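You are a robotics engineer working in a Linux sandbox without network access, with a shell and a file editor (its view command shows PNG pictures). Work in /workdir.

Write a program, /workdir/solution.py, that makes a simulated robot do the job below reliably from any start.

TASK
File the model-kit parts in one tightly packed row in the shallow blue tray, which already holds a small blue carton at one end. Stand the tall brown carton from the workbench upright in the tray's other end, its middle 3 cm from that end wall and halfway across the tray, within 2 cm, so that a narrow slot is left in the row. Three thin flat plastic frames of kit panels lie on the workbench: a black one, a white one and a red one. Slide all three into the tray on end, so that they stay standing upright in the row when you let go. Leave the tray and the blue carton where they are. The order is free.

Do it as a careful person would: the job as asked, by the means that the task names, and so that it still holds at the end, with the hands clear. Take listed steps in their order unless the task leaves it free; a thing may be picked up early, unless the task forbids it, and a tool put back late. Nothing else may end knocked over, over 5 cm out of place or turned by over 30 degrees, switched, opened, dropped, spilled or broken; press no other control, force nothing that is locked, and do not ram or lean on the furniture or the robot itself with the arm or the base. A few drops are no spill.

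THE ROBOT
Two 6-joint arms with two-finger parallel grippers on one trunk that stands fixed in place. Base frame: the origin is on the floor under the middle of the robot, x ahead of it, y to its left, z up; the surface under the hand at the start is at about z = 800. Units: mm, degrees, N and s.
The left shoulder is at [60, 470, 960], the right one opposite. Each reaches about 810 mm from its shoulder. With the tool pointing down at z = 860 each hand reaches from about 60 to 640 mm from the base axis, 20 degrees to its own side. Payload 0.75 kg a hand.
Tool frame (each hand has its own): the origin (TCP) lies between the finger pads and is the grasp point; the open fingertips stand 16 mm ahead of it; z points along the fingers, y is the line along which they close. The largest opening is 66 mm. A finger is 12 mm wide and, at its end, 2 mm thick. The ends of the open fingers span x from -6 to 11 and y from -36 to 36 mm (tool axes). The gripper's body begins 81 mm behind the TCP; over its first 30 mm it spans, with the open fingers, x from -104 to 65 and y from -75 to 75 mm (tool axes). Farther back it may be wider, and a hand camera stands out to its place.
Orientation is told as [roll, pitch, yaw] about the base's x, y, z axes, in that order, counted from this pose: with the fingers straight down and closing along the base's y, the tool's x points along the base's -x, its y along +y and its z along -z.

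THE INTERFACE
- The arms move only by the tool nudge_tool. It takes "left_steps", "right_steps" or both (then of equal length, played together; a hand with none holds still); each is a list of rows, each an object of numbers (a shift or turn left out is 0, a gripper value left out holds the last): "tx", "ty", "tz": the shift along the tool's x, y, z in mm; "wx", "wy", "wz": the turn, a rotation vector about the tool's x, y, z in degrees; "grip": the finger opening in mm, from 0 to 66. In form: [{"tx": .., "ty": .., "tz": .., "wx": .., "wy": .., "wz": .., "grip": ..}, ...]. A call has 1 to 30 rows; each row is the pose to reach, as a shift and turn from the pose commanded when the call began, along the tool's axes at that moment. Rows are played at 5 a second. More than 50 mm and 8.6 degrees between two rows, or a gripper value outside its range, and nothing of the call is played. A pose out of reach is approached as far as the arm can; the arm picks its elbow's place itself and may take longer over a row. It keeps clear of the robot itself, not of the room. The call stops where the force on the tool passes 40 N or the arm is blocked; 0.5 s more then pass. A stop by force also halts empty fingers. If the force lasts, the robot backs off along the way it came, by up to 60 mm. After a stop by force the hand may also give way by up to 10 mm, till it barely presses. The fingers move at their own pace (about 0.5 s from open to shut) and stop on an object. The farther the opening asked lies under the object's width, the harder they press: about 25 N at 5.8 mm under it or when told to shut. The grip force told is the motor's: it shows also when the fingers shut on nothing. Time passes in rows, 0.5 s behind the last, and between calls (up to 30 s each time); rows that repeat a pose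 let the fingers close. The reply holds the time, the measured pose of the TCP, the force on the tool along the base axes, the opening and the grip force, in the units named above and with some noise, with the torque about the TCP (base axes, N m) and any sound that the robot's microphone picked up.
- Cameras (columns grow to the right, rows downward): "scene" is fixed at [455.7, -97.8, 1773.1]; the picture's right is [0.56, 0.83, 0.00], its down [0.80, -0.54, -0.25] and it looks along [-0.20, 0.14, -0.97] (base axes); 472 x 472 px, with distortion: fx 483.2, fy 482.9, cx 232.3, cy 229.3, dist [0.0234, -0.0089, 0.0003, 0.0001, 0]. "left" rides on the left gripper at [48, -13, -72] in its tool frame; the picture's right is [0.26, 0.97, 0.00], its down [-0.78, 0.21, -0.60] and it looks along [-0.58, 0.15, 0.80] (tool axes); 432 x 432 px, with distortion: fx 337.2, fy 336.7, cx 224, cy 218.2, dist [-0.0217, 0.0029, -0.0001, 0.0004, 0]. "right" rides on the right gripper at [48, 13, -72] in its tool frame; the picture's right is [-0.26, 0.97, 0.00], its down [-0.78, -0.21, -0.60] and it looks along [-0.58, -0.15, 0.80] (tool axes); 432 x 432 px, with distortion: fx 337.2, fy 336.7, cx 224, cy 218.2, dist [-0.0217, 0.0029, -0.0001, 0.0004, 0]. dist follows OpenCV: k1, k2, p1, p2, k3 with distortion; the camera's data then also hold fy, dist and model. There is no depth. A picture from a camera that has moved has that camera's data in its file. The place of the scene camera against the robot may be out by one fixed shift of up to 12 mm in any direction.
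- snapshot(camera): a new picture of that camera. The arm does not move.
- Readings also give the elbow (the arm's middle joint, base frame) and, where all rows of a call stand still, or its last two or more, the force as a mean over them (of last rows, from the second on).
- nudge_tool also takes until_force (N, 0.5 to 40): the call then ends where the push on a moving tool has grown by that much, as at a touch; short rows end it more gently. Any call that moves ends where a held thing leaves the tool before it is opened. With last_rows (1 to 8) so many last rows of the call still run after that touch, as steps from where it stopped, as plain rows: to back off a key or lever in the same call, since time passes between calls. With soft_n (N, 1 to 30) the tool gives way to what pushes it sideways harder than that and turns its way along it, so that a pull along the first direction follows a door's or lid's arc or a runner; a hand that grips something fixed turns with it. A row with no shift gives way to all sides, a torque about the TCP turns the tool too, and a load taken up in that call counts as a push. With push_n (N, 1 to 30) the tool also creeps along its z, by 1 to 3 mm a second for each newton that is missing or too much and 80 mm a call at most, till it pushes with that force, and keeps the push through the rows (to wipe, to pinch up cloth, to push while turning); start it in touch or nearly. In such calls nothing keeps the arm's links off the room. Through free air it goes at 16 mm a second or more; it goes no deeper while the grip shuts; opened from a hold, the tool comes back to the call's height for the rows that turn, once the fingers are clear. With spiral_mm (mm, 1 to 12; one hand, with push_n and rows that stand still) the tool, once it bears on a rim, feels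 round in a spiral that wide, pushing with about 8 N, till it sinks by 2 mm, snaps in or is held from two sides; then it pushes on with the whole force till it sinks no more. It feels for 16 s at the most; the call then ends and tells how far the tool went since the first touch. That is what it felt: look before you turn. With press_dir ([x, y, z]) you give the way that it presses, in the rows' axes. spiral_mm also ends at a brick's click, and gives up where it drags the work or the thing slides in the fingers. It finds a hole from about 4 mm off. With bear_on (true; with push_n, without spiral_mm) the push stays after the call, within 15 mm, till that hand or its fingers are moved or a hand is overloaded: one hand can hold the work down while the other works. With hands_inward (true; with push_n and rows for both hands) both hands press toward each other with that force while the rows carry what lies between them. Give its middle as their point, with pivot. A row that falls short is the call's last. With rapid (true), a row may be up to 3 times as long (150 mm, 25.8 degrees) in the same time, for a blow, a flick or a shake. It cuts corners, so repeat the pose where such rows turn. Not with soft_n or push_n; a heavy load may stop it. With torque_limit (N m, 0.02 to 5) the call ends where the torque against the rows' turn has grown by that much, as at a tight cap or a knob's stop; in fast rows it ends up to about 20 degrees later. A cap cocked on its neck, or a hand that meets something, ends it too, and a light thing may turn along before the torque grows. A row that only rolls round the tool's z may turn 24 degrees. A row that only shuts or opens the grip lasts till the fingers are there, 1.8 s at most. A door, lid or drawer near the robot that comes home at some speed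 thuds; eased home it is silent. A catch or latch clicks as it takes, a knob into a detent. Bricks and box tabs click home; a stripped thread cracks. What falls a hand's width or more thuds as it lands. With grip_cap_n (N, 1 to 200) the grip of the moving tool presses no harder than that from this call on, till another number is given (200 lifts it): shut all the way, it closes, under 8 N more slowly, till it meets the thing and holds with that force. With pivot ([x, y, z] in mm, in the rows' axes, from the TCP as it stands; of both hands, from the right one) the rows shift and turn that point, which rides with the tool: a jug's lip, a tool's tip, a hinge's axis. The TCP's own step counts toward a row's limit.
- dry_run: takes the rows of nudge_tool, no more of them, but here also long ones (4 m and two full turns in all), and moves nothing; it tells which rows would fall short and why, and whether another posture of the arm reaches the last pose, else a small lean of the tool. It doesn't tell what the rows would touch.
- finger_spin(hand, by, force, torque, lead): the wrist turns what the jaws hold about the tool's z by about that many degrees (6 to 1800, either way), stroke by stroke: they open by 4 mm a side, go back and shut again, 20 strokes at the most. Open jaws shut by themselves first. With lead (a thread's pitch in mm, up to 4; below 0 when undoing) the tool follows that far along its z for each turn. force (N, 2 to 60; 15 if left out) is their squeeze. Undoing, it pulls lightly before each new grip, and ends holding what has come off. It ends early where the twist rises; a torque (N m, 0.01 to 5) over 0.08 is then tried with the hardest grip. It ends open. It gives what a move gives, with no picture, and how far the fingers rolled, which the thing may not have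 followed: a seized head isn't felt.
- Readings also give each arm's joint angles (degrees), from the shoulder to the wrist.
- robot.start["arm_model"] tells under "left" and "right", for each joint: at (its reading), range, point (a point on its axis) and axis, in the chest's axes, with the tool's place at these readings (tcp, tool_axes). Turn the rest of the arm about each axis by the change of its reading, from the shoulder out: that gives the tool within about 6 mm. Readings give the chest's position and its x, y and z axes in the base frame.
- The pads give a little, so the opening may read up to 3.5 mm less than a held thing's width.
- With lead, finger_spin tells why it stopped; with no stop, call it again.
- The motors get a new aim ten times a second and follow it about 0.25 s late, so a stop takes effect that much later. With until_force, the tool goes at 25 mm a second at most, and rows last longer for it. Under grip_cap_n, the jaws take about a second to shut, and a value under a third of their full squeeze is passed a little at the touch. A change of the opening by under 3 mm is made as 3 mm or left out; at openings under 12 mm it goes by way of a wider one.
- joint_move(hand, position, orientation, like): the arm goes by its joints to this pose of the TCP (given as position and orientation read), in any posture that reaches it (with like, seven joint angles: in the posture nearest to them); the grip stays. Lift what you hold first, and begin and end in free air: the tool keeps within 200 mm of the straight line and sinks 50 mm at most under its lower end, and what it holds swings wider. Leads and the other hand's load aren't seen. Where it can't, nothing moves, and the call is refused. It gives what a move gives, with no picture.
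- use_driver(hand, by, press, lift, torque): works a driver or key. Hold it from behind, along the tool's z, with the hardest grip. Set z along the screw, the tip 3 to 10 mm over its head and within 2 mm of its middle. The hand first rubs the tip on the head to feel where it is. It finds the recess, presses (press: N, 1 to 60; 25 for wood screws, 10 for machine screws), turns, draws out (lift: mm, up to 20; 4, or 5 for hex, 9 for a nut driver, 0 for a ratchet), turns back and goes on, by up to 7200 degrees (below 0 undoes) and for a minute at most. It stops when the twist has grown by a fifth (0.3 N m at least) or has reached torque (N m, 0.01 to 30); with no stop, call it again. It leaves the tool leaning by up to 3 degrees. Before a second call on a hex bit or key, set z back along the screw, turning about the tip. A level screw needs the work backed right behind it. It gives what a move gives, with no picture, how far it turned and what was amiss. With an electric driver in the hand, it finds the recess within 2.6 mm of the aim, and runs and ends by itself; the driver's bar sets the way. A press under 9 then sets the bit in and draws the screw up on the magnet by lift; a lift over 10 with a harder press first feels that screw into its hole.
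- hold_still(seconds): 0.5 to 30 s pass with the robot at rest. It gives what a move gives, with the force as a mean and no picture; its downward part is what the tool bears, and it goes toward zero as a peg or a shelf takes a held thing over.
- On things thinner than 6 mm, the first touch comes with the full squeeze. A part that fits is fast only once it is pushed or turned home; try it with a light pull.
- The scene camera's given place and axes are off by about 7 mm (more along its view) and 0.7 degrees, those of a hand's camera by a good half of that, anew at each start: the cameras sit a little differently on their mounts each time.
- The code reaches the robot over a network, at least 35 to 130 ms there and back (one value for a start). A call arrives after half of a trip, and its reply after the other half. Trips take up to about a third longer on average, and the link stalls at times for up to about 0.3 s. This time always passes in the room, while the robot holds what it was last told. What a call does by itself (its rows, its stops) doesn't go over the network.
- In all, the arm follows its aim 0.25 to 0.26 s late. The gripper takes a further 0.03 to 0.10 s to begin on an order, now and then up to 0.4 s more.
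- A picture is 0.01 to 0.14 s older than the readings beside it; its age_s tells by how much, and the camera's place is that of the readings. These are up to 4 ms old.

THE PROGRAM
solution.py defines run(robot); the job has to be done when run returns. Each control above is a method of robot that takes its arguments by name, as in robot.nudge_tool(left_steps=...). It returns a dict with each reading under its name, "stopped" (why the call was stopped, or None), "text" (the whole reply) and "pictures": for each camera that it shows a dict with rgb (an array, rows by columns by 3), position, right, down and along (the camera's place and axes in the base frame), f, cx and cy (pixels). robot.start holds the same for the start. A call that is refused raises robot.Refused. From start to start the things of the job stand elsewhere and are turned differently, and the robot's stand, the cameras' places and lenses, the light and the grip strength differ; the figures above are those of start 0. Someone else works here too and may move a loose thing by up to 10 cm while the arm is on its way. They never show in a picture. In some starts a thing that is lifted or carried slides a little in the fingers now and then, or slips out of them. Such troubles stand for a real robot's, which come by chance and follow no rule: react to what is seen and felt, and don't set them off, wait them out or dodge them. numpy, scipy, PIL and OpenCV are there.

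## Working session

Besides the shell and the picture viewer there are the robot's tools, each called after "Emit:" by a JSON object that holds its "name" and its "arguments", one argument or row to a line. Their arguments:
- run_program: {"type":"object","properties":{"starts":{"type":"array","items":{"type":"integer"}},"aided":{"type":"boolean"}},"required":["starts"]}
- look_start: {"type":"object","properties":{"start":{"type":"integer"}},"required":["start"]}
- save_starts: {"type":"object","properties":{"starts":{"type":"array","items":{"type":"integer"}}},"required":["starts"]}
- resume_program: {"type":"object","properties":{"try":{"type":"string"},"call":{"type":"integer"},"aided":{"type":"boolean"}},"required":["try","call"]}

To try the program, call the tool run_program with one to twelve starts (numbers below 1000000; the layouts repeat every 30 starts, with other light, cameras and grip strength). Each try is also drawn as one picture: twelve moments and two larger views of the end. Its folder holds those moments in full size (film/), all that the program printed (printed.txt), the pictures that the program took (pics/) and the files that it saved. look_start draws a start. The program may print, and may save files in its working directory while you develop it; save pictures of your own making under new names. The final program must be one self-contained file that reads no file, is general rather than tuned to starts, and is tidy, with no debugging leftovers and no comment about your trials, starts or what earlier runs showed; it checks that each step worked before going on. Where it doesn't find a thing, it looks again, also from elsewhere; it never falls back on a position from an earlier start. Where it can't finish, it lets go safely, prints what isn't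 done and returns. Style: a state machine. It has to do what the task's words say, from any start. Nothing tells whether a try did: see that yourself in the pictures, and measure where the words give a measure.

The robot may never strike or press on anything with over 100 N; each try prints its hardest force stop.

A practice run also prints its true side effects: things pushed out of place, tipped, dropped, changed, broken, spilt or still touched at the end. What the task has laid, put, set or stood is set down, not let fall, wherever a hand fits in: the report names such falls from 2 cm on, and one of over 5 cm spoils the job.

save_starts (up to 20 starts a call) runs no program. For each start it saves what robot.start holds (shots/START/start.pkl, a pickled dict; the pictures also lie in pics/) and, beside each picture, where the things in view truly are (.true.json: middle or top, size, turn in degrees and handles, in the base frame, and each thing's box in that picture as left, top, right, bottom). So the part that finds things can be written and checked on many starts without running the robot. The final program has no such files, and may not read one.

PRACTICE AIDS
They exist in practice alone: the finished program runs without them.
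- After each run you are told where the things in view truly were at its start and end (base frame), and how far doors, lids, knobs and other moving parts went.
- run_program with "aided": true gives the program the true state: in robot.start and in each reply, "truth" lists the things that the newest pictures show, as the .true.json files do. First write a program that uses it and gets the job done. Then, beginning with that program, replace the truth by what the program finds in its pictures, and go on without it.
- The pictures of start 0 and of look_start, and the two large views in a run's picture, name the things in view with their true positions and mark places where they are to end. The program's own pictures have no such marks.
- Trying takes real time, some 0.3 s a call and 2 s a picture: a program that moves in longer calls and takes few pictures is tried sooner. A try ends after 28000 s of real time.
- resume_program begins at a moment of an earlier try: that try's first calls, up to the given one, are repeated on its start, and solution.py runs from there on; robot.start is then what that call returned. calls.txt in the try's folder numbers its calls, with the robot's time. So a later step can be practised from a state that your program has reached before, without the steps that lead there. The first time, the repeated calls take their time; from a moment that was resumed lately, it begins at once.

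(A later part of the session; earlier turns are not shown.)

```bash
cd /workdir && cat src/a_geom.py src/b_vision.py
```

```text
from collections import Counter
from contextlib import suppress
from dataclasses import dataclass, replace
from enum import Enum
from itertools import product

import cv2
import numpy as np
from scipy.ndimage import map_coordinates
from scipy.optimize import least_squares
from scipy.spatial.transform import Rotation

State = Enum("State", "SURVEY SEARCH INSPECT PLAN APPROACH GRASP LAY_DOWN RIGHT_CARTON STAND_CARTON RELEASE_CARTON "
                      "OFFER_FRAME AIM_FRAME SLIDE_FRAME CLOSE_ROW RELEASE_FRAME RECOVER FINISH")

# ---------------------------------------------------------------- geometry (mm, degrees)

HANDS = ("left", "right")
FINGERS_DOWN = np.diag([-1.0, 1.0, -1.0])


def rot(vector):
    return Rotation.from_rotvec(np.asarray(vector, float), degrees=True).as_matrix()


def rotvec(matrix):
    return Rotation.from_matrix(matrix[:3, :3]).as_rotvec(degrees=True)


def pose(rotation, position=(0, 0, 0)):
    out = np.eye(4)
    out[:3, :3] = rotation[:3, :3]
    out[:3, 3] = position
    return out


def shift(x=0.0, y=0.0, z=0.0):
    return pose(np.eye(3), (x, y, z))


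def turn(x=0.0, y=0.0, z=0.0):
    return pose(rot((x, y, z)))


def inv(T):
    return pose(T[:3, :3].T, -T[:3, :3].T @ T[:3, 3])


def apply(T, points):
    return np.asarray(points, float) @ T[:3, :3].T + T[:3, 3]


def norm(vector):
    return np.linalg.norm(vector, axis=-1)


def yaw_of(T):
    return np.degrees(np.arctan2(T[1, 0], T[0, 0]))


def wrap(angle, period=360.0):
    return (angle + period / 2) % period - period / 2


def apart(A, B):
    """Distance and angle between two poses."""
    return norm(A[:3, 3] - B[:3, 3]), norm(rotvec(inv(A) @ B))


def difference(A, B):
    """The shift and the turn, along the base axes, that lead from one pose to another."""
    return np.r_[B[:3, 3] - A[:3, 3], rotvec(B @ inv(A))]


def blend(A, B, share):
    return pose(A[:3, :3] @ rot(rotvec(inv(A) @ B) * share), A[:3, 3] + (B[:3, 3] - A[:3, 3]) * share)


# ---------------------------------------------------------------- models of the things

class Shape:
    """A union of boxes (middle, size), with sample points on its edges and faces."""

    def __init__(self, boxes, spacing, keep=None):
        self.middle = np.array([box[0] for box in boxes], float)
        self.half = np.array([box[1] for box in boxes], float) / 2
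        self.centre = self.middle.mean(0)
        axes = np.eye(3)
        edges, faces = [], []
        for middle, half in zip(self.middle, self.half):
            ticks = [((np.arange(n) + 0.5) / n * 2 - 1) * h
                     for h, n in zip(half, np.maximum(np.round(2 * half / spacing), 1))]
            for i, j, k in ((0, 1, 2), (1, 2, 0), (2, 0, 1)):
                for a in (axes[j], -axes[j]):
                    faces += [(middle + a * half + axes[i] * s + axes[k] * t, a)
                              for s in ticks[i][::2] for t in ticks[k][::2]]
                    for b in (axes[k], -axes[k]):
                        edges += [(middle + (a + b) * half + axes[i] * t, axes[i], a, b, 2 * half[[i, j, k]])
                                  for t in ticks[i] if half[i] > 5]
        edges, faces = np.array(edges), np.array(faces)
        across = 0.2 * (edges[:, 2] - edges[:, 3])
        real = np.ones(len(edges), bool) if keep is None else keep(edges)
        for along in (-1.2, 0, 1.2):
            spot = edges[:, 0] + along * edges[:, 1]
            real &= (self.distance(spot + across) > 0) & (self.distance(spot - across) > 0)
        self.edges = edges[real]
        self.faces = faces[self.distance(faces[:, 0] + 0.2 * faces[:, 1]) > 0]

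    def distance(self, points):
        out = np.abs(points[:, None] - self.middle) - self.half
        return (norm(np.maximum(out, 0)) + np.minimum(out.max(2), 0)).min(1)

    def hides(self, eye, points):
        ray = (points - eye)[:, None] + 1e-9
        one, two = (self.middle - self.half - eye) / ray, (self.middle + self.half - eye) / ray
        enter, leave = np.minimum(one, two).max(2), np.maximum(one, two).min(2)
        return ((enter < leave) & (enter < 1) & (leave > 0)).any(1)


def clear_of_round_corners(edges):
    x, y, z = np.abs(edges[:, 0]).T
    return ((x < 35) | (y < 55)) & (z > 10)


# A frame's x runs along its length. The brown carton's y runs along the row, and so does the tray's,
# away from the blue carton, which is part of the tray's shape.
FRAME = Shape([((0, y, 0), (90, 3, 2.6)) for y in (-26, 26)]
              + [((x, 0, 0), (3, 49, 2.6)) for x in (-43.5, -15, 15, 43.5)]
              + [((x, 0, -0.2), (16, 34, 0.8)) for x in (-29, 0, 29)], 4)
FRAME_SLAB = Shape([((0, 0, 0), (92, 57, 4))], 20)
BROWN = Shape([((0, 0, 45), (75, 50, 90))], 4)
FALLEN_BROWN = Shape([((0, 0, 25), (90, 75, 50))], 4)
TRAY = Shape([((0, 0, 2), (84, 124, 4)), ((0, -30, 39), (50, 60, 70))]
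             + [((x, 0, 12.5), (3, 130, 25)) for x in (-43.5, 43.5)]
             + [((0, y, 12.5), (84, 3, 25)) for y in (-63.5, 63.5)], 4, clear_of_round_corners)


def finger_outline(gap, side, length=30.0):
    """Outer edge, tip and inner edge of one finger as the hand camera sees them (tool frame)."""
    outer, front, back = (6.72, gap / 2 + 2.65, 16), (6.72, gap / 2, 16), (-2.97, gap / 2, 16)
    points = [np.add(outer, np.multiply((0.204, 0.422, -1), 0.6 * length)), outer, front, back,
              np.add(back, np.multiply((-0.357, 0.098, -1), length))]
    return np.array(points) * (1, side, 1)


# ---------------------------------------------------------------- vision

WOOD_RED_TO_GREEN = 1.25        # the bench serves for the white balance


def ramp(values, zero, one):
    return np.clip((values - zero) / (one - zero), 0, 1)


def blur(image, sigma):
    return cv2.GaussianBlur(image, (0, 0), sigma)


def colour_maps(light, red, blue):
    """How much each pixel looks like each colour, from 0 to 1; thin things are judged against the wood near them."""
    wood = np.float32(ramp(blue, 0.27, 0.23) * ramp(red, 0.02, 0.04) * ramp(light, 0.35, 0.6))
    wood_light, wood_red, wood_blue = (
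        (blur(values * wood, 25) + 0.02 * np.average(values, weights=wood + 1e-6)) / (blur(wood, 25) + 0.02)
        for values in (light, red, blue))
    brighter, redder, bluer = light / wood_light, red - wood_red, blue - wood_blue
    neutral = ramp(blue, 0.41, 0.37) * ramp(red, 0.10, 0.06) * ramp(red, -0.07, -0.04)
    grey = ramp(blue, 0.18, 0.25) * neutral * ramp(light, 0.85, 0.65)
    maps = {
        "bench": ramp(blue, 0.33, 0.30) * ramp(red, 0.01, 0.03) * ramp(light, 0.3, 0.5),
        "grey": grey,
        "blue": ramp(blue, 0.33, 0.37) * ramp(red, -0.03, -0.06),
        "brown": ramp(blue, 0.14, 0.19) * ramp(blue, 0.32, 0.28) * ramp(red, 0.01, 0.035) * ramp(red, 0.19, 0.15),
        "white": ramp(blue, 0.22, 0.27) * neutral * ramp(brighter, 0.8, 1.1),
        "black": np.maximum(grey, ramp(brighter, 0.95, 0.85) * ramp(bluer, 0.0, 0.03)
                            * ramp(redder, 0.02, 0.0) * ramp(red, -0.02, 0.0)),
        "red": np.maximum(ramp(red, 0.10, 0.14) * ramp(red + 0.5 * blue, 0.19, 0.24),
                          ramp(redder, 0.015, 0.04) * ramp(bluer, -0.04, -0.02)),
    }
    return {name: np.float32(values) for name, values in maps.items()}


def doubled(direction):
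    """Unit vectors with their angle doubled, so that opposite directions agree."""
    return np.c_[direction[:, 0] ** 2 - direction[:, 1] ** 2, 2 * direction[:, 0] * direction[:, 1]]


def edge_directions(channels, valid):
    """For each pixel its edge normal, doubled, of length near 1 on a clear edge."""
    gx, gy = (cv2.Sobel(channels, cv2.CV_32F, *order, scale=1 / 8) for order in ((1, 0), (0, 1)))
    xx, xy, yy = (gx * gx).sum(2), (gx * gy).sum(2), (gy * gy).sum(2)
    grain = np.median((xx + yy)[valid > 0]) if valid.any() else 1.0
    scale = cv2.dilate(xx + yy, np.ones((3, 3))) + 4 * grain + 1e-9
    return np.float32(np.dstack([xx - yy, 2 * xy]) * (valid / scale)[..., None])


class Fit:
    """A fitted pose with the share of its edges and of its colour that the picture bears out."""

    def __init__(self, T, edges, colour, spread):
        self.T, self.edges, self.colour, self.spread = T, edges, colour, spread
        self.good, self.merit = edges > 0.55 and colour > 0.35, edges + 0.4 * colour

    def __lt__(self, other):
        return self.merit < other.merit


class View:
    """An undistorted picture with its camera's pose; fits shapes to the edges in it."""

    def __init__(self, picture, camera=None):
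        self.K = np.array([[picture["f"], 0, picture["cx"]],
                           [0, picture.get("fy", picture["f"]), picture["cy"]], [0, 0, 1.0]])
        axes = np.array([picture["right"], picture["down"], picture["along"]]).T
        self.T = pose(axes, picture["position"]) if camera is None else camera
        self.size = picture["rgb"].shape[1::-1]
        grid = cv2.initUndistortRectifyMap(self.K, np.array(picture.get("dist", np.zeros(5)), float),
                                           None, self.K, self.size, cv2.CV_32FC1)
        self.rgb = cv2.remap(np.float32(picture["rgb"]), *grid, cv2.INTER_LINEAR, borderMode=cv2.BORDER_REPLICATE)
        red, green, blue = cv2.split(blur(self.rgb, 0.7))
        wood = (blue < 0.45 * green) & (red > green) & (red < 1.6 * green)
        if wood.mean() > 0.03:
            red *= WOOD_RED_TO_GREEN / np.median(red[wood] / green[wood])
        total = red + green + blue + 20
        light, redness, blueness = total / np.percentile(total, 70), (red - green) / total, (blue + 6) / total
        self.channels = np.float32(np.dstack([light, 2.5 * redness * light, 2.5 * (blueness - 1 / 3) * light]))
        self.colours = colour_maps(light, redness, blueness)
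        self.grain = 0.003 + np.percentile(norm(np.diff(self.channels, axis=0)), 45)
        self.blurred = {}
        self.valid = np.zeros(total.shape, np.uint8)
        self.valid[4:-4, 4:-4] = 1
        self.random = np.random.default_rng(0)

    def ignore(self, points, border=1):
        hull = cv2.convexHull(np.int32(self.project(points)))
        cv2.fillConvexPoly(self.valid, hull, 0)
        cv2.polylines(self.valid, [hull], True, 0, border)

    def mask_fingers(self, tool, gap):
        for side in (-1, 1):
            self.ignore(apply(tool, [*finger_outline(gap, side, 90), (-20, side * (gap / 2 + 60), -50)]), 7)

    def project(self, points):
        local = (points - self.T[:3, 3]) @ self.T[:3, :3]
        return local[..., :2] / np.maximum(local[..., 2:], 5) * self.K.diagonal()[:2] + self.K[:2, 2]

    def at(self, image, pixels):
        index = np.clip(pixels + 0.5, 0, np.subtract(self.size, 1)).astype(int)
        return image[index[..., 1], index[..., 0]]

    def unhidden(self, points, bodies):
        seen = self.at(self.valid, self.project(points)) > 0
        for shape, T in bodies:
            seen &= ~shape.hides(apply(inv(T), self.T[:3, 3]), apply(inv(T), points))
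        return seen

    def visible_edges(self, shape, T, others):
        """Edge points in view, their outward normals in the picture, their sharpness, and which are on the outline."""
        point, along, one, two, size = shape.edges.transpose(1, 0, 2)
        seen = self.unhidden(apply(T, point + 0.05 * (one + two)), [(shape, T), *others])
        point, along, one, two, size = shape.edges[seen].transpose(1, 0, 2)
        eye = apply(inv(T), self.T[:3, 3])
        sight = eye - point
        aside = np.cross(along, sight)
        sharp = np.minimum(1.0, 1.5 * norm(aside) / norm(sight))
        aside *= (1.5 * norm(sight) / self.K[0, 0] / norm(aside))[:, None]
        ahead, behind = (shape.hides(eye, eye + 3 * (point + way * aside - eye)) for way in (1, -1))
        aside[ahead] *= -1
        pixel = self.project(apply(T, point))
        tangent = self.project(apply(T, point + along)) - pixel
        normal = tangent[:, ::-1] * (1, -1) / (norm(tangent)[:, None] + 1e-9)
        normal *= np.sign(((self.project(apply(T, point + aside)) - pixel) * normal).sum(1))[:, None]
        for face, other, width in ((one, two, size[:, 2:]), (two, one, size[:, 1:2])):
            strip = np.abs(((self.project(apply(T, point - other * width)) - pixel) * normal).sum(1))
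            sharp /= 1 + ((face * sight).sum(1) > 0) * np.minimum(strip, 2) ** 2 * ramp(strip, 6, 3)
        return point, normal, sharp, ahead != behind

    def visible_faces(self, shape, T, others):
        point, normal = shape.faces.transpose(1, 0, 2)
        sight = apply(inv(T), self.T[:3, 3]) - point
        facing = (normal * sight).sum(1) > 0.2 * norm(sight)
        return point[facing & self.unhidden(apply(T, point + 0.05 * normal), [(shape, T), *others])]

    def nearest_edges(self, pixel, normal, reach):
        """Offset along each normal to the best edge within reach, and whether there is one."""
        step = 0.5
        offsets = np.arange(-reach - 1, reach + 1.01, step)
        tangent = normal[:, ::-1] * (1, -1)
        spots = (pixel[:, None, None] + normal[:, None, None] * offsets[:, None, None]
                 + tangent[:, None, None] * np.arange(-2.0, 3)[:, None])
        profile = np.stack([map_coordinates(channel, [spots[..., 1], spots[..., 0]], order=1, mode="nearest").mean(2)
                            for channel in cv2.split(self.channels)], -1)
        slope = norm(profile[:, 2:] - profile[:, :-2])
        before, here, after = slope[:, :-2], slope[:, 1:-1], slope[:, 2:]
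        merit = np.sqrt(here) * (here > before) * (here >= after) * np.exp(-0.5 * (offsets[2:-2] / reach) ** 2)
        best = np.arange(len(pixel)), merit.argmax(1)
        fine = 0.5 * (after[best] - before[best]) / (2 * here[best] - before[best] - after[best] + 1e-9)
        found = ramp(here[best], self.grain, 2.2 * self.grain) * (merit[best] > 0)
        return offsets[2:-2][best[1]] + step * np.clip(fine, -1, 1), found

    def refine(self, shape, colour, start, prior, sigma, others=(), first_reach=3):
        """Robust least squares on the edges; sigma is the prior's spread (3 shifts, 3 turns, base axes)."""
        T = start
        for reach in (first_reach, 0.75 * first_reach, 2, 1.5, 1.5):
            point, normal, sharp, outline = self.visible_edges(shape, T, others)
            if len(point) < 12:
                return Fit(T, 0.0, 0.0, sigma)
            pixel = self.project(apply(T, point))
            offset, found = self.nearest_edges(pixel, normal, reach)
            moved = [self.project(apply(nudged(T, 0.01 * unit, shape.centre), point)) for unit in np.eye(6)]
            slopes = ((moved - pixel) * normal).sum(2).T / 0.01
            pull = np.r_[apply(prior, shape.centre) - apply(T, shape.centre), rotvec(prior @ inv(T))]
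            change = np.zeros(6)
            for _ in range(4):
                miss = offset - slopes @ change
                weight = 2 * sharp * found / (1 + (miss / (0.25 * reach ** 2)) ** 2) ** 2
                cover = np.linalg.inv(slopes.T @ (slopes * weight[:, None]) + np.diag(sigma ** -2.0))
                change = cover @ (slopes.T @ (weight * offset) + pull / sigma ** 2)
            T = nudged(T, change, shape.centre)
        inside = self.at(self.colours[colour], self.project(apply(T, self.visible_faces(shape, T, others))))
        borne_out = np.average(found * ramp(np.abs(miss), 1.2, 0.5), weights=sharp * (0.15 + outline))
        return Fit(T, borne_out, inside.sum() / max(len(inside), 1), np.sqrt(cover.diagonal()))

    def locate(self, shape, colour, guess, mm, degrees, others=()):
        """The pose near the guess that fits the picture best; mm and degrees tell how far off it may be."""
        sigma = np.r_[np.broadcast_to(mm, 3), np.broadcast_to(degrees, 3)].astype(float)
        fits = [self.refine(shape, colour, guess, guess, sigma, others)]
        if fits[0].edges > 0.9 and fits[0].good:
            return fits[0]
        starts = [start for _, start in self.likely_shifts(shape, colour, guess, sigma, others, 4)]
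        for start in starts + [None, None]:
            start = max(fits).T if start is None else start
            start = self.anneal(shape, colour, start, guess, sigma, others)
            fits += [self.refine(shape, colour, start, guess, sigma, others, reach) for reach in (2.5, 6)]
        return max(fits)

    def find(self, shape, colour, height, rim, degrees, others, doubted):
        """Search the whole bench for a level shape at that height, by its edges at `rim` above its origin."""
        x, y = np.meshgrid(np.arange(120, 740, 2.0), np.arange(-620, 620, 2.0))
        pixel = np.float32(self.project(np.dstack([x, y, 0 * x + height + rim])))
        valid = self.at(self.valid, pixel)
        directions = blur(edge_directions(cv2.remap(self.channels, pixel, None, cv2.INTER_LINEAR), valid), 0.7)
        tint = ramp(blur(self.at(self.colours[colour], pixel) * valid, 8), 0.0, 0.2)
        top = shape.edges[(np.abs(shape.edges[:, 0, 2] - rim) < 1.5) & (shape.edges[:, 1, 2] == 0)]
        yaws, scores = np.arange(0, 180, 6), []
        for yaw in yaws:
            point, along = apply(turn(z=yaw), top[:, 0]), apply(turn(z=yaw), top[:, 1])
            template = np.zeros((85, 85, 2), np.float32)
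            cell = np.int32(np.round(point / 2 + 42))
            template[cell[:, 1], cell[:, 0]] = -doubled(along) / len(top)
            scores.append(sum(cv2.filter2D(directions[..., i], -1, template[..., i]) for i in (0, 1)))
        score, best_yaw = np.max(scores, 0) * tint, yaws[np.argmax(scores, 0)]
        peaks = np.flatnonzero((score == cv2.dilate(score, np.ones((9, 9)))) & (score > 0.7 * score.max()))
        guesses = [shift(x.flat[peak], y.flat[peak], height) @ turn(z=best_yaw.flat[peak])
                   for peak in peaks[np.argsort(-score.flat[peaks])][:4]]
        fits = [self.locate(shape, colour, guess, (2, 2, 4), (degrees, degrees, 3), others) for guess in guesses]
        merits = [fit.merit + 0.4 * self.bench_around(shape, fit.T)
                  - 0.2 * sum(apart(fit.T, T)[0] < 20 for T in doubted) for fit in fits]
        plausible = [(merit, fit) for merit, fit in zip(merits, fits) if merit > 1.15 and fit.colour > 0.35]
        return max(plausible)[1] if plausible else None

    def bench_around(self, shape, T):
        """The share of bare bench in a narrow band around the shape."""
        hull, band = cv2.convexHull(np.int32(self.project(apply(T, shape.edges[:, 0])))), np.zeros_like(self.valid)
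        cv2.polylines(band, [hull], True, 1, 13)
        cv2.polylines(band, [hull], True, 0, 5)
        cv2.fillConvexPoly(band, hull, 0)
        return np.average(self.colours["bench"], weights=band * self.valid + 1e-6)

    def levels(self, colour):
        """Edge directions and the colour's map, blurred from coarse to fine."""
        if colour not in self.blurred:
            layers = np.dstack([edge_directions(self.channels, self.valid),
                                np.where(self.valid, self.colours[colour], np.float32(0.4))])
            self.blurred[colour] = [blur(layers, width) * np.float32([gain, gain, 1])
                                    for width, gain in ((4, 3), (2, 2), (1, 1.3))]
        return self.blurred[colour]

    def scorer(self, shape, T, others):
        """A function that rates many small changes of the pose at once against a blurred picture."""
        point, normal, sharp, outline = self.visible_edges(shape, T, others)
        weight = np.sqrt(sharp) * (0.4 + outline)
        some = self.random.permutation(len(point))[:130]
        face = self.random.permutation(self.visible_faces(shape, T, others))[:50]
        per_edge = np.c_[doubled(normal), 0 * weight] * weight[:, None]
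        weights = np.vstack([per_edge[some] / (weight[some].sum() + 1),
                             np.tile((0, 0, 0.6 / (len(face) + 1)), (len(face), 1))])
        centre = apply(T, shape.centre)
        arms = apply(T, np.vstack([point[some], face])) - centre

        def score(changes, level):
            moved = arms @ rot(changes[:, 3:]).transpose(0, 2, 1) + (centre + changes[:, :3])[:, None]
            return np.einsum("npc,pc->n", self.at(level, self.project(moved)), weights)
        return score

    def across_sight(self, point):
        """Two directions square to the line of sight to a point, and the size of a pixel there."""
        sight = point - self.T[:3, 3]
        return np.linalg.svd(sight[None])[2][1:], norm(sight) / self.K[0, 0]

    def likely_shifts(self, shape, colour, guess, sigma, others, count, level=0):
        """The best few (score, pose) among all shifts of the guess across the picture."""
        across, pixel = self.across_sight(apply(guess, shape.centre))
        spread = across * sigma[:3] ** 2
        ticks = np.arange(0, 3 * sigma[:3].max(), (3 - level) * pixel)
        ticks = np.r_[-ticks[:0:-1], ticks]
        seen = np.stack(np.meshgrid(ticks, ticks), -1).reshape(-1, 2)
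        shifts = seen @ np.linalg.solve(spread @ across.T, spread)
        scores = self.scorer(shape, guess, others)(np.c_[shifts, 0 * shifts], self.levels(colour)[level])
        scores -= 0.005 * norm(shifts / sigma[:3]) ** 2
        found = []
        while len(found) < count and np.isfinite(scores.max()):
            best = scores.argmax()
            found.append((scores[best], shift(*shifts[best]) @ guess))
            scores[norm(seen - seen[best]) < 9 * pixel] = -np.inf
        return found

    def anneal(self, shape, colour, start, prior, sigma, others):
        """Random search over all six degrees of freedom, narrowing as the blur is taken away."""
        across, pixel = self.across_sight(apply(start, shape.centre))
        cover = np.diag(sigma ** 2)
        cover[:3, :3] = np.linalg.inv(np.diag(sigma[:3] ** -2) + across.T @ across / (4 * pixel) ** 2)
        changes = self.random.multivariate_normal(np.zeros(6), cover, 600)
        begun = np.r_[apply(start, shape.centre) - apply(prior, shape.centre), rotvec(start @ inv(prior))]
        score = self.scorer(shape, start, others)
        for level in (0, 0, 1, 1, 1, 2, 2, 2, 2):
            scores = score(changes, self.levels(colour)[level]) - 0.004 * norm((changes + begun) / sigma) ** 2
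            elite = changes[np.argsort(-scores)[:30]]
            scatter = self.random.normal(size=(300, 30)) @ (elite - elite.mean(0)) * 0.14
            changes = np.vstack([elite[:5], np.repeat(elite[:20], 15, 0) + scatter])
        return nudged(start, elite[0], shape.centre)


def nudged(T, change, centre):
    """The pose shifted, and turned about its own point `centre`, along the base axes."""
    pivot = apply(T, centre)
    return pose(rot(change[3:]), pivot + change[:3]) @ shift(*-pivot) @ T


def fit_camera_mount(picture, tool, gap):
    """The hand camera's true pose in the tool frame, from the outlines of the two fingers."""
    view = View(picture)
    given = inv(tool) @ view.T
    share = np.linspace(0.12, 0.88, 12)[:, None]
    lines = [(outline[i], outline[i + 1], side) for side in (-1, 1)
             for outline in [finger_outline(gap, side)] for i in (0, 2, 3)]
    points = np.vstack([a + (b - a) * share for a, b, _ in lines])
    view.T = given
    tangent = np.repeat([side * (view.project(b) - view.project(a)) for a, b, side in lines], len(share), 0)
    normal = tangent[:, ::-1] * (1, -1) / -norm(tangent)[:, None]
    dark = view.colours["grey"]
    moves = view.random.normal(size=(8000, 3)) * 5
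    for width in (4, 2, 1):
        level, pixels = blur(dark, width), view.project(points - moves[:, None])
        contrast = view.at(level, pixels - 2 * width * normal) - view.at(level, pixels + 2 * width * normal)
        best = moves[contrast.mean(1).argmax()]
        moves = best + view.random.normal(size=(2000, 3)) * 0.3 * width
    change, sigma = np.r_[best, 0, 0, 0], np.array([4, 4, 5, 0.25, 0.25, 0.25])

    def outline_at(values):
        view.T = nudged(given, values, np.zeros(3))
        return view.project(points)
    for reach in (3, 2, 2, 1.5):
        slopes = np.stack([((outline_at(change + 0.01 * unit) - outline_at(change)) * normal).sum(1)
                           for unit in np.eye(6)], 1) / 0.01
        offset, found = view.nearest_edges(outline_at(change), normal, reach)
        weight = 3 * found / (1 + (offset / (0.3 * reach)) ** 2)
        change = change + np.linalg.solve(slopes.T @ (slopes * weight[:, None]) + np.diag(sigma ** -2.0),
                                          slopes.T @ (weight * offset) - change / sigma ** 2)
    return nudged(given, change, np.zeros(3)), np.mean(found * (np.abs(offset) < 0.6))
```

```bash
cd /workdir && cat src/c_arm.py src/d_plan.py
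```

```text
# ---------------------------------------------------------------- arms

OPEN = 66.0
ROWS_PER_CALL = 18
TIP_CORNERS = np.array([(6.72, 0, 16), (-2.97, 0, 16)])
FLANGE_TO_TOOL = rot((0, -90, 0)) @ FINGERS_DOWN
# Spread of an arm's errors: six joint offsets, the turn of its camera, and the shift of the surveyed bench.
ERROR_SPREAD = np.array([2, 1.5, 2, 4, 3, 3, 0.4, 0.4, 0.4, 7, 7, 1])


class Trouble(Exception):
    """A step did not work."""


def tilted(tilt):
    """Fingers down and closing along y, then leaned so that they point towards +x."""
    return turn(y=-tilt) @ pose(FINGERS_DOWN)


def about(axis, angle):
    c, s = np.cos(np.radians(angle)), np.sin(np.radians(angle))
    i, j = (axis + 1) % 3, (axis + 2) % 3
    out = np.eye(3)
    out[i, i], out[i, j], out[j, i], out[j, j] = c, -s, s, c
    return out


class Arm:
    """One arm: kinematics, friction-compensated moves, and its hand camera."""

    def __init__(self, robot, hand):
        self.robot, self.hand = robot, hand
        model = robot.start["arm_model"][hand]
        points = np.array(model["point"])
        self.sign = round(model["axis"][0][2])
        self.shoulder = points[1] + robot.start["chest position"]
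        self.upper, self.fore = norm(points[3] - points[1]), norm(points[5] - points[3])
        self.hand_length = norm(model["tcp"] - points[5])
        upper = (points[3] - points[1]) @ about(2, self.sign * model["at"][0])
        self.crook = np.degrees(np.arctan2(upper[0], upper[2])) - model["at"][1]
        self.limits = np.delete(model["range"], 2, 0)
        self.rest = np.array([self.sign * np.sign(self.shoulder[1]) * 20, -18, 100, 0, 90, 0])
        self.lean, self.offset = np.eye(3), np.zeros(3)
        self.slack, self.errors = np.zeros(6), np.zeros(len(ERROR_SPREAD))
        self.read(robot.start)
        self.sightings = [(self.joints, self.reading, (6, 6, 4, 3, 3, 3))]
        self.mount, self.mount_quality = fit_camera_mount(robot.start["pictures"][hand], self.reading, self.gap)

    def read(self, reply):
        self.gap = reply[self.hand + "_finger_gap"]
        self.force = np.array(reply[self.hand + "_force"])
        angles = Rotation.from_euler("xyz", reply[self.hand + "_orientation"], degrees=True)
        self.reading = pose(angles.as_matrix() @ FINGERS_DOWN, reply[self.hand + "_position"])
        told = np.delete(reply[self.hand + "_joint angles"], 2)
        finer = self.joints_for(self.reading, told[4])
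        self.joints = finer if finer is not None and np.abs(finer - told).max() < 2 else told

    @property
    def tool(self):
        return self.tool_at(self.joints)

    def tool_at(self, q):
        """The tool's true pose: as the known errors make it, corrected by what the hand camera last showed."""
        T = self.expected(q, self.errors)
        return pose(self.lean @ T[:3, :3], T[:3, 3] + self.offset)

    def expected(self, q, errors):
        return shift(*errors[9:]) @ self.pose_at(q + errors[:6]) @ turn(*errors[6:9])

    def correct(self, tool=None):
        """Take the tool to be at this pose; with none, drop the correction."""
        T = self.expected(self.joints, self.errors)
        miss = difference(T, T if tool is None else tool)
        self.lean, self.offset = rot(miss[3:]), miss[:3]

    def calibrate(self, spread):
        """Fit the arm's errors to the corrected pose and to all those before it."""
        tool = self.tool
        self.sightings.append((self.joints, tool, spread))

        def misses(errors):
            return np.hstack([errors / ERROR_SPREAD,
                              *(difference(self.expected(q, errors), T) / spread for q, T, spread in self.sightings)])
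        self.errors = least_squares(misses, self.errors, loss="soft_l1", f_scale=1.5, max_nfev=12).x
        self.correct(tool)

    def shift_sightings(self, by):
        self.sightings[1:] = [(q, shift(*by) @ T, spread) for q, T, spread in self.sightings[1:]]
        self.errors[9:] += by

    def pose_at(self, q):
        waist = about(2, self.sign * q[0])
        upper, fore = waist @ about(1, q[1] + self.crook - 90), waist @ about(1, q[1] + q[2] - 90)
        flange = fore @ about(0, self.sign * q[3]) @ about(1, q[4]) @ about(0, self.sign * q[5])
        reach = upper[:, 0] * self.upper + fore[:, 0] * self.fore + flange[:, 0] * self.hand_length
        return pose(flange @ FLANGE_TO_TOOL, self.shoulder + reach)

    def joints_for(self, T, wrist=1):
        """Elbow-up joint angles for a pose, the wrist bent to the given side; None if out of reach."""
        x, y, z = T[:3, 3] - T[:3, 2] * self.hand_length - self.shoulder
        cosine = (x * x + y * y + z * z - self.upper ** 2 - self.fore ** 2) / (2 * self.upper * self.fore)
        if abs(cosine) > 1:
            return None
        bend = np.arccos(cosine)
        rise = np.arctan2(z, np.hypot(x, y)) + np.arctan2(self.fore * np.sin(bend), self.upper + self.fore * cosine)
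        heading, rise, bend = np.degrees([np.arctan2(y, x), rise, bend])
        rest = (about(2, heading) @ about(1, bend - rise)).T @ T[:3, :3] @ FLANGE_TO_TOOL.T
        side = 1 if wrist >= 0 else -1
        roll, pitch, spin = np.degrees([np.arctan2(side * rest[1, 0], -side * rest[2, 0]),
                                        side * np.arccos(np.clip(rest[0, 0], -1, 1)),
                                        np.arctan2(side * rest[0, 1], side * rest[0, 2])])
        q = np.array([self.sign * heading, 90 - self.crook - rise, bend + self.crook,
                      self.sign * roll, pitch, self.sign * spin])
        return q if np.all((q > self.limits[:, 0]) & (q < self.limits[:, 1])) else None

    def solve(self, T):
        q = self.joints_for(pose(self.lean.T @ T[:3, :3] @ rot(-self.errors[6:9]),
                                 T[:3, 3] - self.offset - self.errors[9:]))
        if q is None:
            raise Trouble(f"the {self.hand} arm cannot reach {np.round(T[:3, 3])}")
        return q - self.errors[:6]

    def ease(self, T):
        """How easily the arm takes a pose: 0 is only just, 1 is with room to spare."""
        q = self.joints_for(T)
        if q is None:
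            return -1.0
        spare = (self.upper + self.fore) * (1 - np.cos(np.radians(q[2] - self.crook) / 2))
        return min(1.0, (spare - 15) / 30, (64 - q[1]) / 8, (150 - q[2]) / 10, (150 - abs(q[3])) / 20,
                   (q[4] - 14) / 15, (118 - q[4]) / 8, (160 - abs(q[5])) / 15)

    def friction_band(self, q):
        """How far each joint's aim has to lie below and above its angle before the joint moves."""
        lever = (self.upper * np.sin(np.radians(q[1] + self.crook)) + self.fore * np.sin(np.radians(q[1] + q[2])))
        return (np.array([-0.13, -0.0053 * max(lever, 150), -0.75, -0.2, -0.23, -0.12]),
                np.array([0.13, -0.2, 0.05, 0.22, 0.22, 0.18]))

    def send(self, aims):
        """Command a list of joint aims; the first is the present command."""
        poses = [self.pose_at(aims[0])]
        for aim in map(self.pose_at, aims[1:]):
            parts = int(np.divide(apart(poses[-1], aim), (48, 8.4)).max()) + 1
            poses += [blend(poses[-1], aim, (part + 1) / parts) for part in range(parts)]
        rows = [dict(zip(("tx", "ty", "tz", "wx", "wy", "wz"), map(float, (*change[:3, 3], *rotvec(change)))))
                for change in inv(poses[0]) @ poses[1:]]
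        reply = self.robot.nudge_tool(**{self.hand + "_steps": rows})
        self.read(reply)
        if reply["stopped"] or "out of reach" in reply["text"]:
            self.slack = np.clip(0, *self.friction_band(self.joints))
            raise Trouble((reply["stopped"] or f"the {self.hand} arm fell short").split(";")[0])
        self.slack = aims[-1] - self.joints

    def aims_for(self, path):
        """The aims that lead each joint along a path by its friction, and how far it has run one way at each."""
        aims, runs = [self.joints + self.slack], [np.zeros(6)]
        for before, q in zip([self.joints, *path], path):
            run = np.where(runs[-1] * (q - before) >= 0, runs[-1], 0) + q - before
            lead, wanted = aims[-1] - before, np.choose(run > 0, self.friction_band(q))
            aims.append(q + np.where(np.abs(run) < 0.08, lead, wanted))
            runs.append(run)
        return aims, runs

    def ran_freely(self, run):
        """Joints that have run freely are at the edges of their friction bands."""
        edge = np.choose(run > 0, self.friction_band(self.joints))
        self.slack += (edge - self.slack) * np.interp(np.abs(run), (0.08, 0.3, 3), (0, 0.5, 1))

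    def relax(self, upward=0.5):
        """Take the push off the joints; with `upward` near 1, shoulder and elbow are on the point of rising."""
        low, high = self.friction_band(self.joints)
        self.send([self.joints + self.slack, self.joints + high + (low - high) * (0.5, upward, upward, 0.5, 0.5, 0.5)])

    def in_rows(self, path, mm, degrees):
        """Thin a dense joint path to rows of at most that length, eased in and out."""
        path = [self.joints, *path]
        poses = [self.pose_at(q) for q in path]
        steps = np.array([apart(a, b) for a, b in zip(poses, poses[1:])]) / (mm, degrees)
        swings = np.abs(np.diff(path, axis=0)).max(1) / (1.6 * degrees)
        clock = np.r_[0, np.cumsum(np.maximum(steps.max(1), swings) + 1e-6)]
        share = np.linspace(0, 1, int(1.3 * clock[-1]) + 2)[1:]
        ticks = clock[-1] * (share - 0.3 * np.sin(2 * np.pi * share) / (2 * np.pi))
        return np.array([np.interp(ticks, clock, column) for column in np.transpose(path)]).T

    def follow(self, path, mm=30.0, degrees=6.0):
        top, goal = self.tool[2, 3], self.tool_at(path[-1])[2, 3]
        aims, runs = self.aims_for(self.in_rows(path, mm, degrees))
        for first in range(0, len(aims) - 1, ROWS_PER_CALL):
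            self.send(aims[first:first + ROWS_PER_CALL + 1])
        run, beyond = runs[-1], self.joints - path[-1]
        held_up = goal < min(top, self.tool[2, 3] - 3) and np.abs(run).max() < 10
        if not held_up:
            self.ran_freely(run + beyond * (run * beyond > 0))

    def straight(self, *poses):
        path = [self.solve(blend(a, b, share)) for a, b in zip((self.tool, *poses), poses)
                for share in np.linspace(0, 1, 21)[1:]]
        if np.abs(np.diff([self.joints, *path], axis=0)).max() > 60:
            raise Trouble(f"the {self.hand} wrist would flip over")
        return path

    def line(self, *poses, mm=8.0):
        """Move the tool straight through the poses, without stopping."""
        self.follow(self.straight(*poses), mm)

    def settle(self, T, part=np.eye(4), within=(0.8, 0.8, 2.0)):
        """Bring a part that rides on the tool to a pose, and trim until the reading agrees along that pose's axes."""
        for _ in range(4):
            self.line(T @ inv(part))
            miss = inv(T) @ self.tool @ part
            if np.all(np.abs(miss[:3, 3]) < within) and norm(rotvec(miss)) < 0.7:
                break

    def lower(self, T, drag=None):
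        """Lower the tool to a pose in steps too short to press hard. False if something holds it up.

        A list given as `drag` collects the forces read in free descent, against which a light touch shows sooner.
        """
        top, patience = self.tool[2, 3], 7 if drag is None else 4
        path = self.in_rows(self.straight(T, shift(z=-5 - patience) @ T), 2, 2)
        path[:, 1] = np.maximum.accumulate(np.maximum(path[:, 1], self.joints[1]))     # the shoulder never turns back
        aims, runs = self.aims_for(path)
        done, usual_lag = 0, 4.0
        while (height := self.tool[2, 3]) > T[2, 3] + 1:
            rows = 1 if height < T[2, 3] + 3 else 2
            self.send(aims[done:done + rows + 1])
            done = min(done + rows, len(path))
            lag = (self.tool - self.tool_at(path[done - 1]))[2, 3]
            if lag > usual_lag + patience:
                return False
            if drag is not None and self.tool[2, 3] < height - 1.5:
                drag.append(self.force[2])
            elif drag and self.force[2] > 1.1 + 1.25 * max(np.median(drag), 4.5):
                return False
            if self.tool[2, 3] < top - 2:
                usual_lag = min(usual_lag, max(lag, 0) + 0.5)
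        self.ran_freely(runs[done])
        return True

    def sink(self, depth, drag=None):
        return self.lower(shift(z=-depth) @ self.tool, drag)

    def touch_down(self, most):
        if self.sink(most):
            raise Trouble(f"the {self.hand} hand felt nothing under it")
        self.relax()

    def grip(self, opening, newtons=200):
        rows = [{"grip": float(opening)}] * 2
        self.read(self.robot.nudge_tool(**{self.hand + "_steps": rows}, grip_cap_n=newtons))

    def look(self):
        self.read(self.robot.hold_still(seconds=0.5))
        picture = self.robot.snapshot(camera=self.hand)["pictures"][self.hand]
        if self.mount_quality < 0.9 and self.gap > OPEN - 1:
            mount, quality = fit_camera_mount(picture, self.reading, self.gap)
            if quality > self.mount_quality:
                self.mount, self.mount_quality = mount, quality
        view = View(picture, self.tool @ self.mount)
        view.mask_fingers(self.tool, self.gap)
        return view


# ---------------------------------------------------------------- planning

BENCH = 800.0
FRAMES = ("white", "red", "black")
THICKNESS = 2.6
SHAPES = {"tray": TRAY, "brown": BROWN, **dict.fromkeys(FRAMES, FRAME)}
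SOLIDS = {**SHAPES, **dict.fromkeys(FRAMES, FRAME_SLAB)}
BENCH_TOP = Shape([((400, 0, BENCH - 50), (2000, 2000, 100))], 1000)
ROBOT_STAND = Shape([((0, 0, 785), (364, 1300, 100))], 1000)
TOOLS_BEHIND_TRAY = Shape([((330, 85, 70), (400, 110, 140)), ((400, 0, 70), (400, 2000, 140))], 1000)
CARTON_PLACE = shift(0, 37, 4)
CARTON_LEANING = shift(0, 47.4, 19.3) @ turn(x=22)              # from the tray's rim against the blue carton
ON_ITS_SIDE = shift(-45, 0, 25) @ turn(y=90) @ turn(z=90)       # the brown carton's pose in its fallen shape
FOOT = shift(45) @ pose(np.array([[0.0, 0, -1], [1, 0, 0], [0, -1, 0]]))


def gripper_points():
    """Points on the open gripper and its cameras (tool frame)."""
    body = Shape([((0, 0, -95), (44, 150, 28)), ((-72, 0, -115), (80, 46, 68)),
                  ((54, 0, -80), (26, 50, 28)), ((0, 0, -160), (70, 80, 158))], 14)
    fingers = [(x, side * y, 16 - back) for back in (0, 2, 5, *range(10, 98, 7)) for side in (-1, 1)
               for x in np.linspace(-3 - 0.357 * back, 6.7 + 0.204 * back, 2 + back // 35)
               for y in (OPEN / 2, min(OPEN / 2 + 2.65 + 0.422 * back + 7 * (back > 42), 75))]
    return np.vstack([fingers, body.edges[:, 0], body.faces[:, 0]])


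GRIPPER = gripper_points()


def pinch(tilt, x, z):
    """The tool in a thing's frame, with the fingertips at x and their lowest corner at z."""
    corners = apply(tilted(tilt), TIP_CORNERS)
    return shift(x - corners[:, 0].mean(), 0, z - corners[:, 2].min()) @ tilted(tilt)


def lying(x, y, yaw):
    return shift(x, y, BENCH + THICKNESS / 2) @ turn(z=yaw)


def both_ways(T):
    return T, T @ turn(z=180)


def solids(where, but=None):
    return [(SOLIDS[name], T) for name, T in where.items() if name != but]


def obstacles(where, but=None):
    behind = [(TOOLS_BEHIND_TRAY, shift(*where["tray"][:3, 3]))] if "tray" in where else []
    return solids(where, but) + behind + [(ROBOT_STAND, np.eye(4))]


def clearance(points, bodies):
    return min(shape.distance(apply(inv(T), points)).min() for shape, T in bodies)


def rating(arm, tool, bodies, roomy=14.0):
    """From 0 for a pose that is only just reachable and free to 1 for one with room to spare."""
    ease = arm.ease(tool)
    return ease if ease <= 0 else min(ease, (clearance(apply(tool, GRIPPER), bodies) - 1) / roomy)


@dataclass
class Step:
    """One pick and place. `grasp` is the tool in the thing's frame, `then` the state that delivers the thing."""
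    rating: float
    name: str
    arm: Arm
    source: np.ndarray
    grasp: np.ndarray
    then: State
    target: np.ndarray = None


def best(steps):
    return max((step for step in steps if step and step.rating > 0), key=lambda step: step.rating, default=None)


def carton_steps(arm, where):
    bodies = obstacles(where, "brown")
    for tilt, source, target in product(range(10, 75, 5), both_ways(where["brown"]),
                                        both_ways(where["tray"] @ CARTON_PLACE)):
        grasp = pinch(tilt, 4, 73)
        worst = min(rating(arm, source @ grasp, bodies), arm.ease(target @ grasp))
        yield Step(worst * (1 - abs(tilt - 25) / 200), "brown", arm, source, grasp, State.STAND_CARTON, target)


def straightening_steps(arms, where):
    """Grasps that stand the leaning carton up in the middle of the tray's free half."""
    source, target, bodies = where["brown"], where["tray"] @ shift(y=-7) @ CARTON_PLACE, obstacles(where, "brown")
    for arm, tilt in product(arms, range(0, 60, 5)):
        grasp = pinch(tilt, 4, 79)
        worst = min(rating(arm, source @ grasp, bodies, 4), arm.ease(shift(z=45) @ target @ grasp))
        yield Step(worst * (1 - abs(tilt - 15) / 200), "brown", arm, source, grasp, State.LAY_DOWN, target)


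def righting_steps(arms, where):
    """Fingertip strokes that tip the fallen carton up over its bottom edge, or else shove it into the open."""
    fallen, bodies = where["brown"] @ inv(ON_ITS_SIDE), obstacles(where, "brown")
    tip_up = [(-40, 35), (-70, 28), (-110, 18)], 45, 1.0
    shove = [(-65, 35), (5, 35), (-10, 35)], 14, 0.4
    options = [*product([tip_up], (-30, -15, 0, 15, 30), [10]), *product([shove], (-90, -70, 70, 90), (15, 30, 45))]
    for arm, ((stroke, room, worth), yaw, tilt) in product(arms, options):
        tools = [shift(x, 0, z) @ turn(z=yaw) @ pinch(tilt, 0, 0) for x, z in stroke]
        worst = min(rating(arm, fallen @ tool, bodies, room) for tool in tools)
        yield Step(worst * worth * (1 - abs(yaw) / 300), "brown", arm, fallen, tools[0], State.RIGHT_CARTON,
                   fallen @ tools)


def filing_steps(arm, where, name):
    """Slanted grasps near one end, from which the frame can be hung upright."""
    bodies = obstacles(where, name)
    for tilt, source in product((35, 30, 25, 20), both_ways(where[name])):
        grasp = pinch(tilt, -34, -THICKNESS / 2)
        yield Step(rating(arm, source @ grasp, bodies) * (1 - abs(tilt - 29) / 40),
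                   name, arm, source, grasp, State.OFFER_FRAME)


def lifting_steps(arms, where, name):
    """Any grasps that lift a frame flat."""
    bodies = obstacles(where, name)
    for arm, tilt, x, source in product(arms, (-30, -15, 0, 15, 30), (-30, -10, 10), both_ways(where[name])):
        grasp = pinch(tilt, x, -THICKNESS / 2)
        yield Step(rating(arm, source @ grasp, bodies) * (1 - abs(tilt) / 200 - abs(x + 10) / 200),
                   name, arm, source, grasp, State.LAY_DOWN)


def relay_step(arms, filer, where, name, is_bare):
    """Move a frame to a bare spot from which the filing hand can take it."""
    tray = where["tray"]
    now, later = obstacles(where, name), obstacles({**where, "brown": tray @ CARTON_PLACE}, name)
    lifts = sorted(lifting_steps(arms, where, name), key=lambda step: -step.rating)[:16]
    spots = [lying(tray[0, 3] + x, tray[1, 3] + y, yaw)
             for x, y, yaw in product(range(-145, 40, 15), range(-260, 261, 20), range(-120, 121, 15))]
    retake, chosen = pinch(30, -34, -THICKNESS / 2), None

    def nearness(spot):
        return 1 - apart(spot, where[name])[0] / 1200
    for spot in sorted(spots, key=nearness, reverse=True):
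        needed = chosen.rating / nearness(spot) + 0.01 if chosen else 0
        outline = apply(spot, FRAME_SLAB.edges[:, 0])
        if min(lifts[0].rating, filer.ease(spot @ retake)) <= needed or not is_bare(outline):
            continue
        worth = min((clearance(outline, now) - 12) / 16, 1.6 * rating(filer, spot @ retake, later, 24) - 0.6)
        for lift in lifts:
            if min(worth, lift.rating) > needed:
                worst = min(worth, lift.rating, rating(lift.arm, spot @ lift.grasp, now, 24))
                chosen = best([chosen, replace(lift, rating=worst * nearness(spot), target=spot)])
                needed = max(needed, worst)
    return chosen


def viewpoint(arm, name, where, nearest, like=None):
    """A tool pose from which the hand camera sees the whole thing; turned much like a given one, if any."""
    if like is None:
        x, y, _ = where[name][:3, 3] - arm.shoulder
        like = turn(z=np.degrees(np.arctan2(y, x))) @ tilted(0)
    shape, bodies = SOLIDS[name], obstacles(where)
    points, options = apply(where[name], shape.edges[:, 0]), []
    for lean, distance in product(range(-40, 41, 10), (nearest, nearest + 30)):
        attitude = pose(like @ turn(y=lean))
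        sight = apply(attitude @ arm.mount, (0, -0.2 * distance, distance))
        tool = pose(attitude, apply(where[name], shape.centre) - sight)
        camera = tool @ arm.mount
        hidden = np.any([other.hides(apply(inv(T), camera[:3, 3]), apply(inv(T), points))
                         for other, T in solids(where, name)], 0).mean()
        options.append((rating(arm, tool, bodies, 45) - hidden - 0.5 * abs(camera[2, 2] + 0.75), tool))
    return max(options, key=lambda option: option[0])[1]


def route(arm, goal, bodies, points, margin=22.0):
    """The most direct joint path to the goal that keeps the points riding on the tool clear of the bodies."""
    def room(q):
        return clearance(apply(arm.tool_at(q), points), bodies)
    share = np.linspace(0, 1, 31)
    direct = arm.joints + np.outer(share, goal - arm.joints)
    swing = 0.4 * np.abs(goal - arm.joints).max()
    needed = np.minimum(margin, np.minimum(room(arm.joints) + swing * share, room(goal) + swing * (1 - share)) - 1.5)
    bows = sorted(product((0, -6, 6, -14, 14), (0, -3, -6, -10, -16, -25), (0, -8, 8, -18, 18)), key=norm)
    for bow in bows:
        path = direct + np.outer(np.sin(np.pi * share), (*bow, 0, 0, 0))
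        if (np.all((path > arm.limits[:, 0]) & (path < arm.limits[:, 1]))
                and all(room(q) >= least for q, least in zip(path, needed))):
            return path[1:]
    raise Trouble(f"the {arm.hand} arm has no free way")
```

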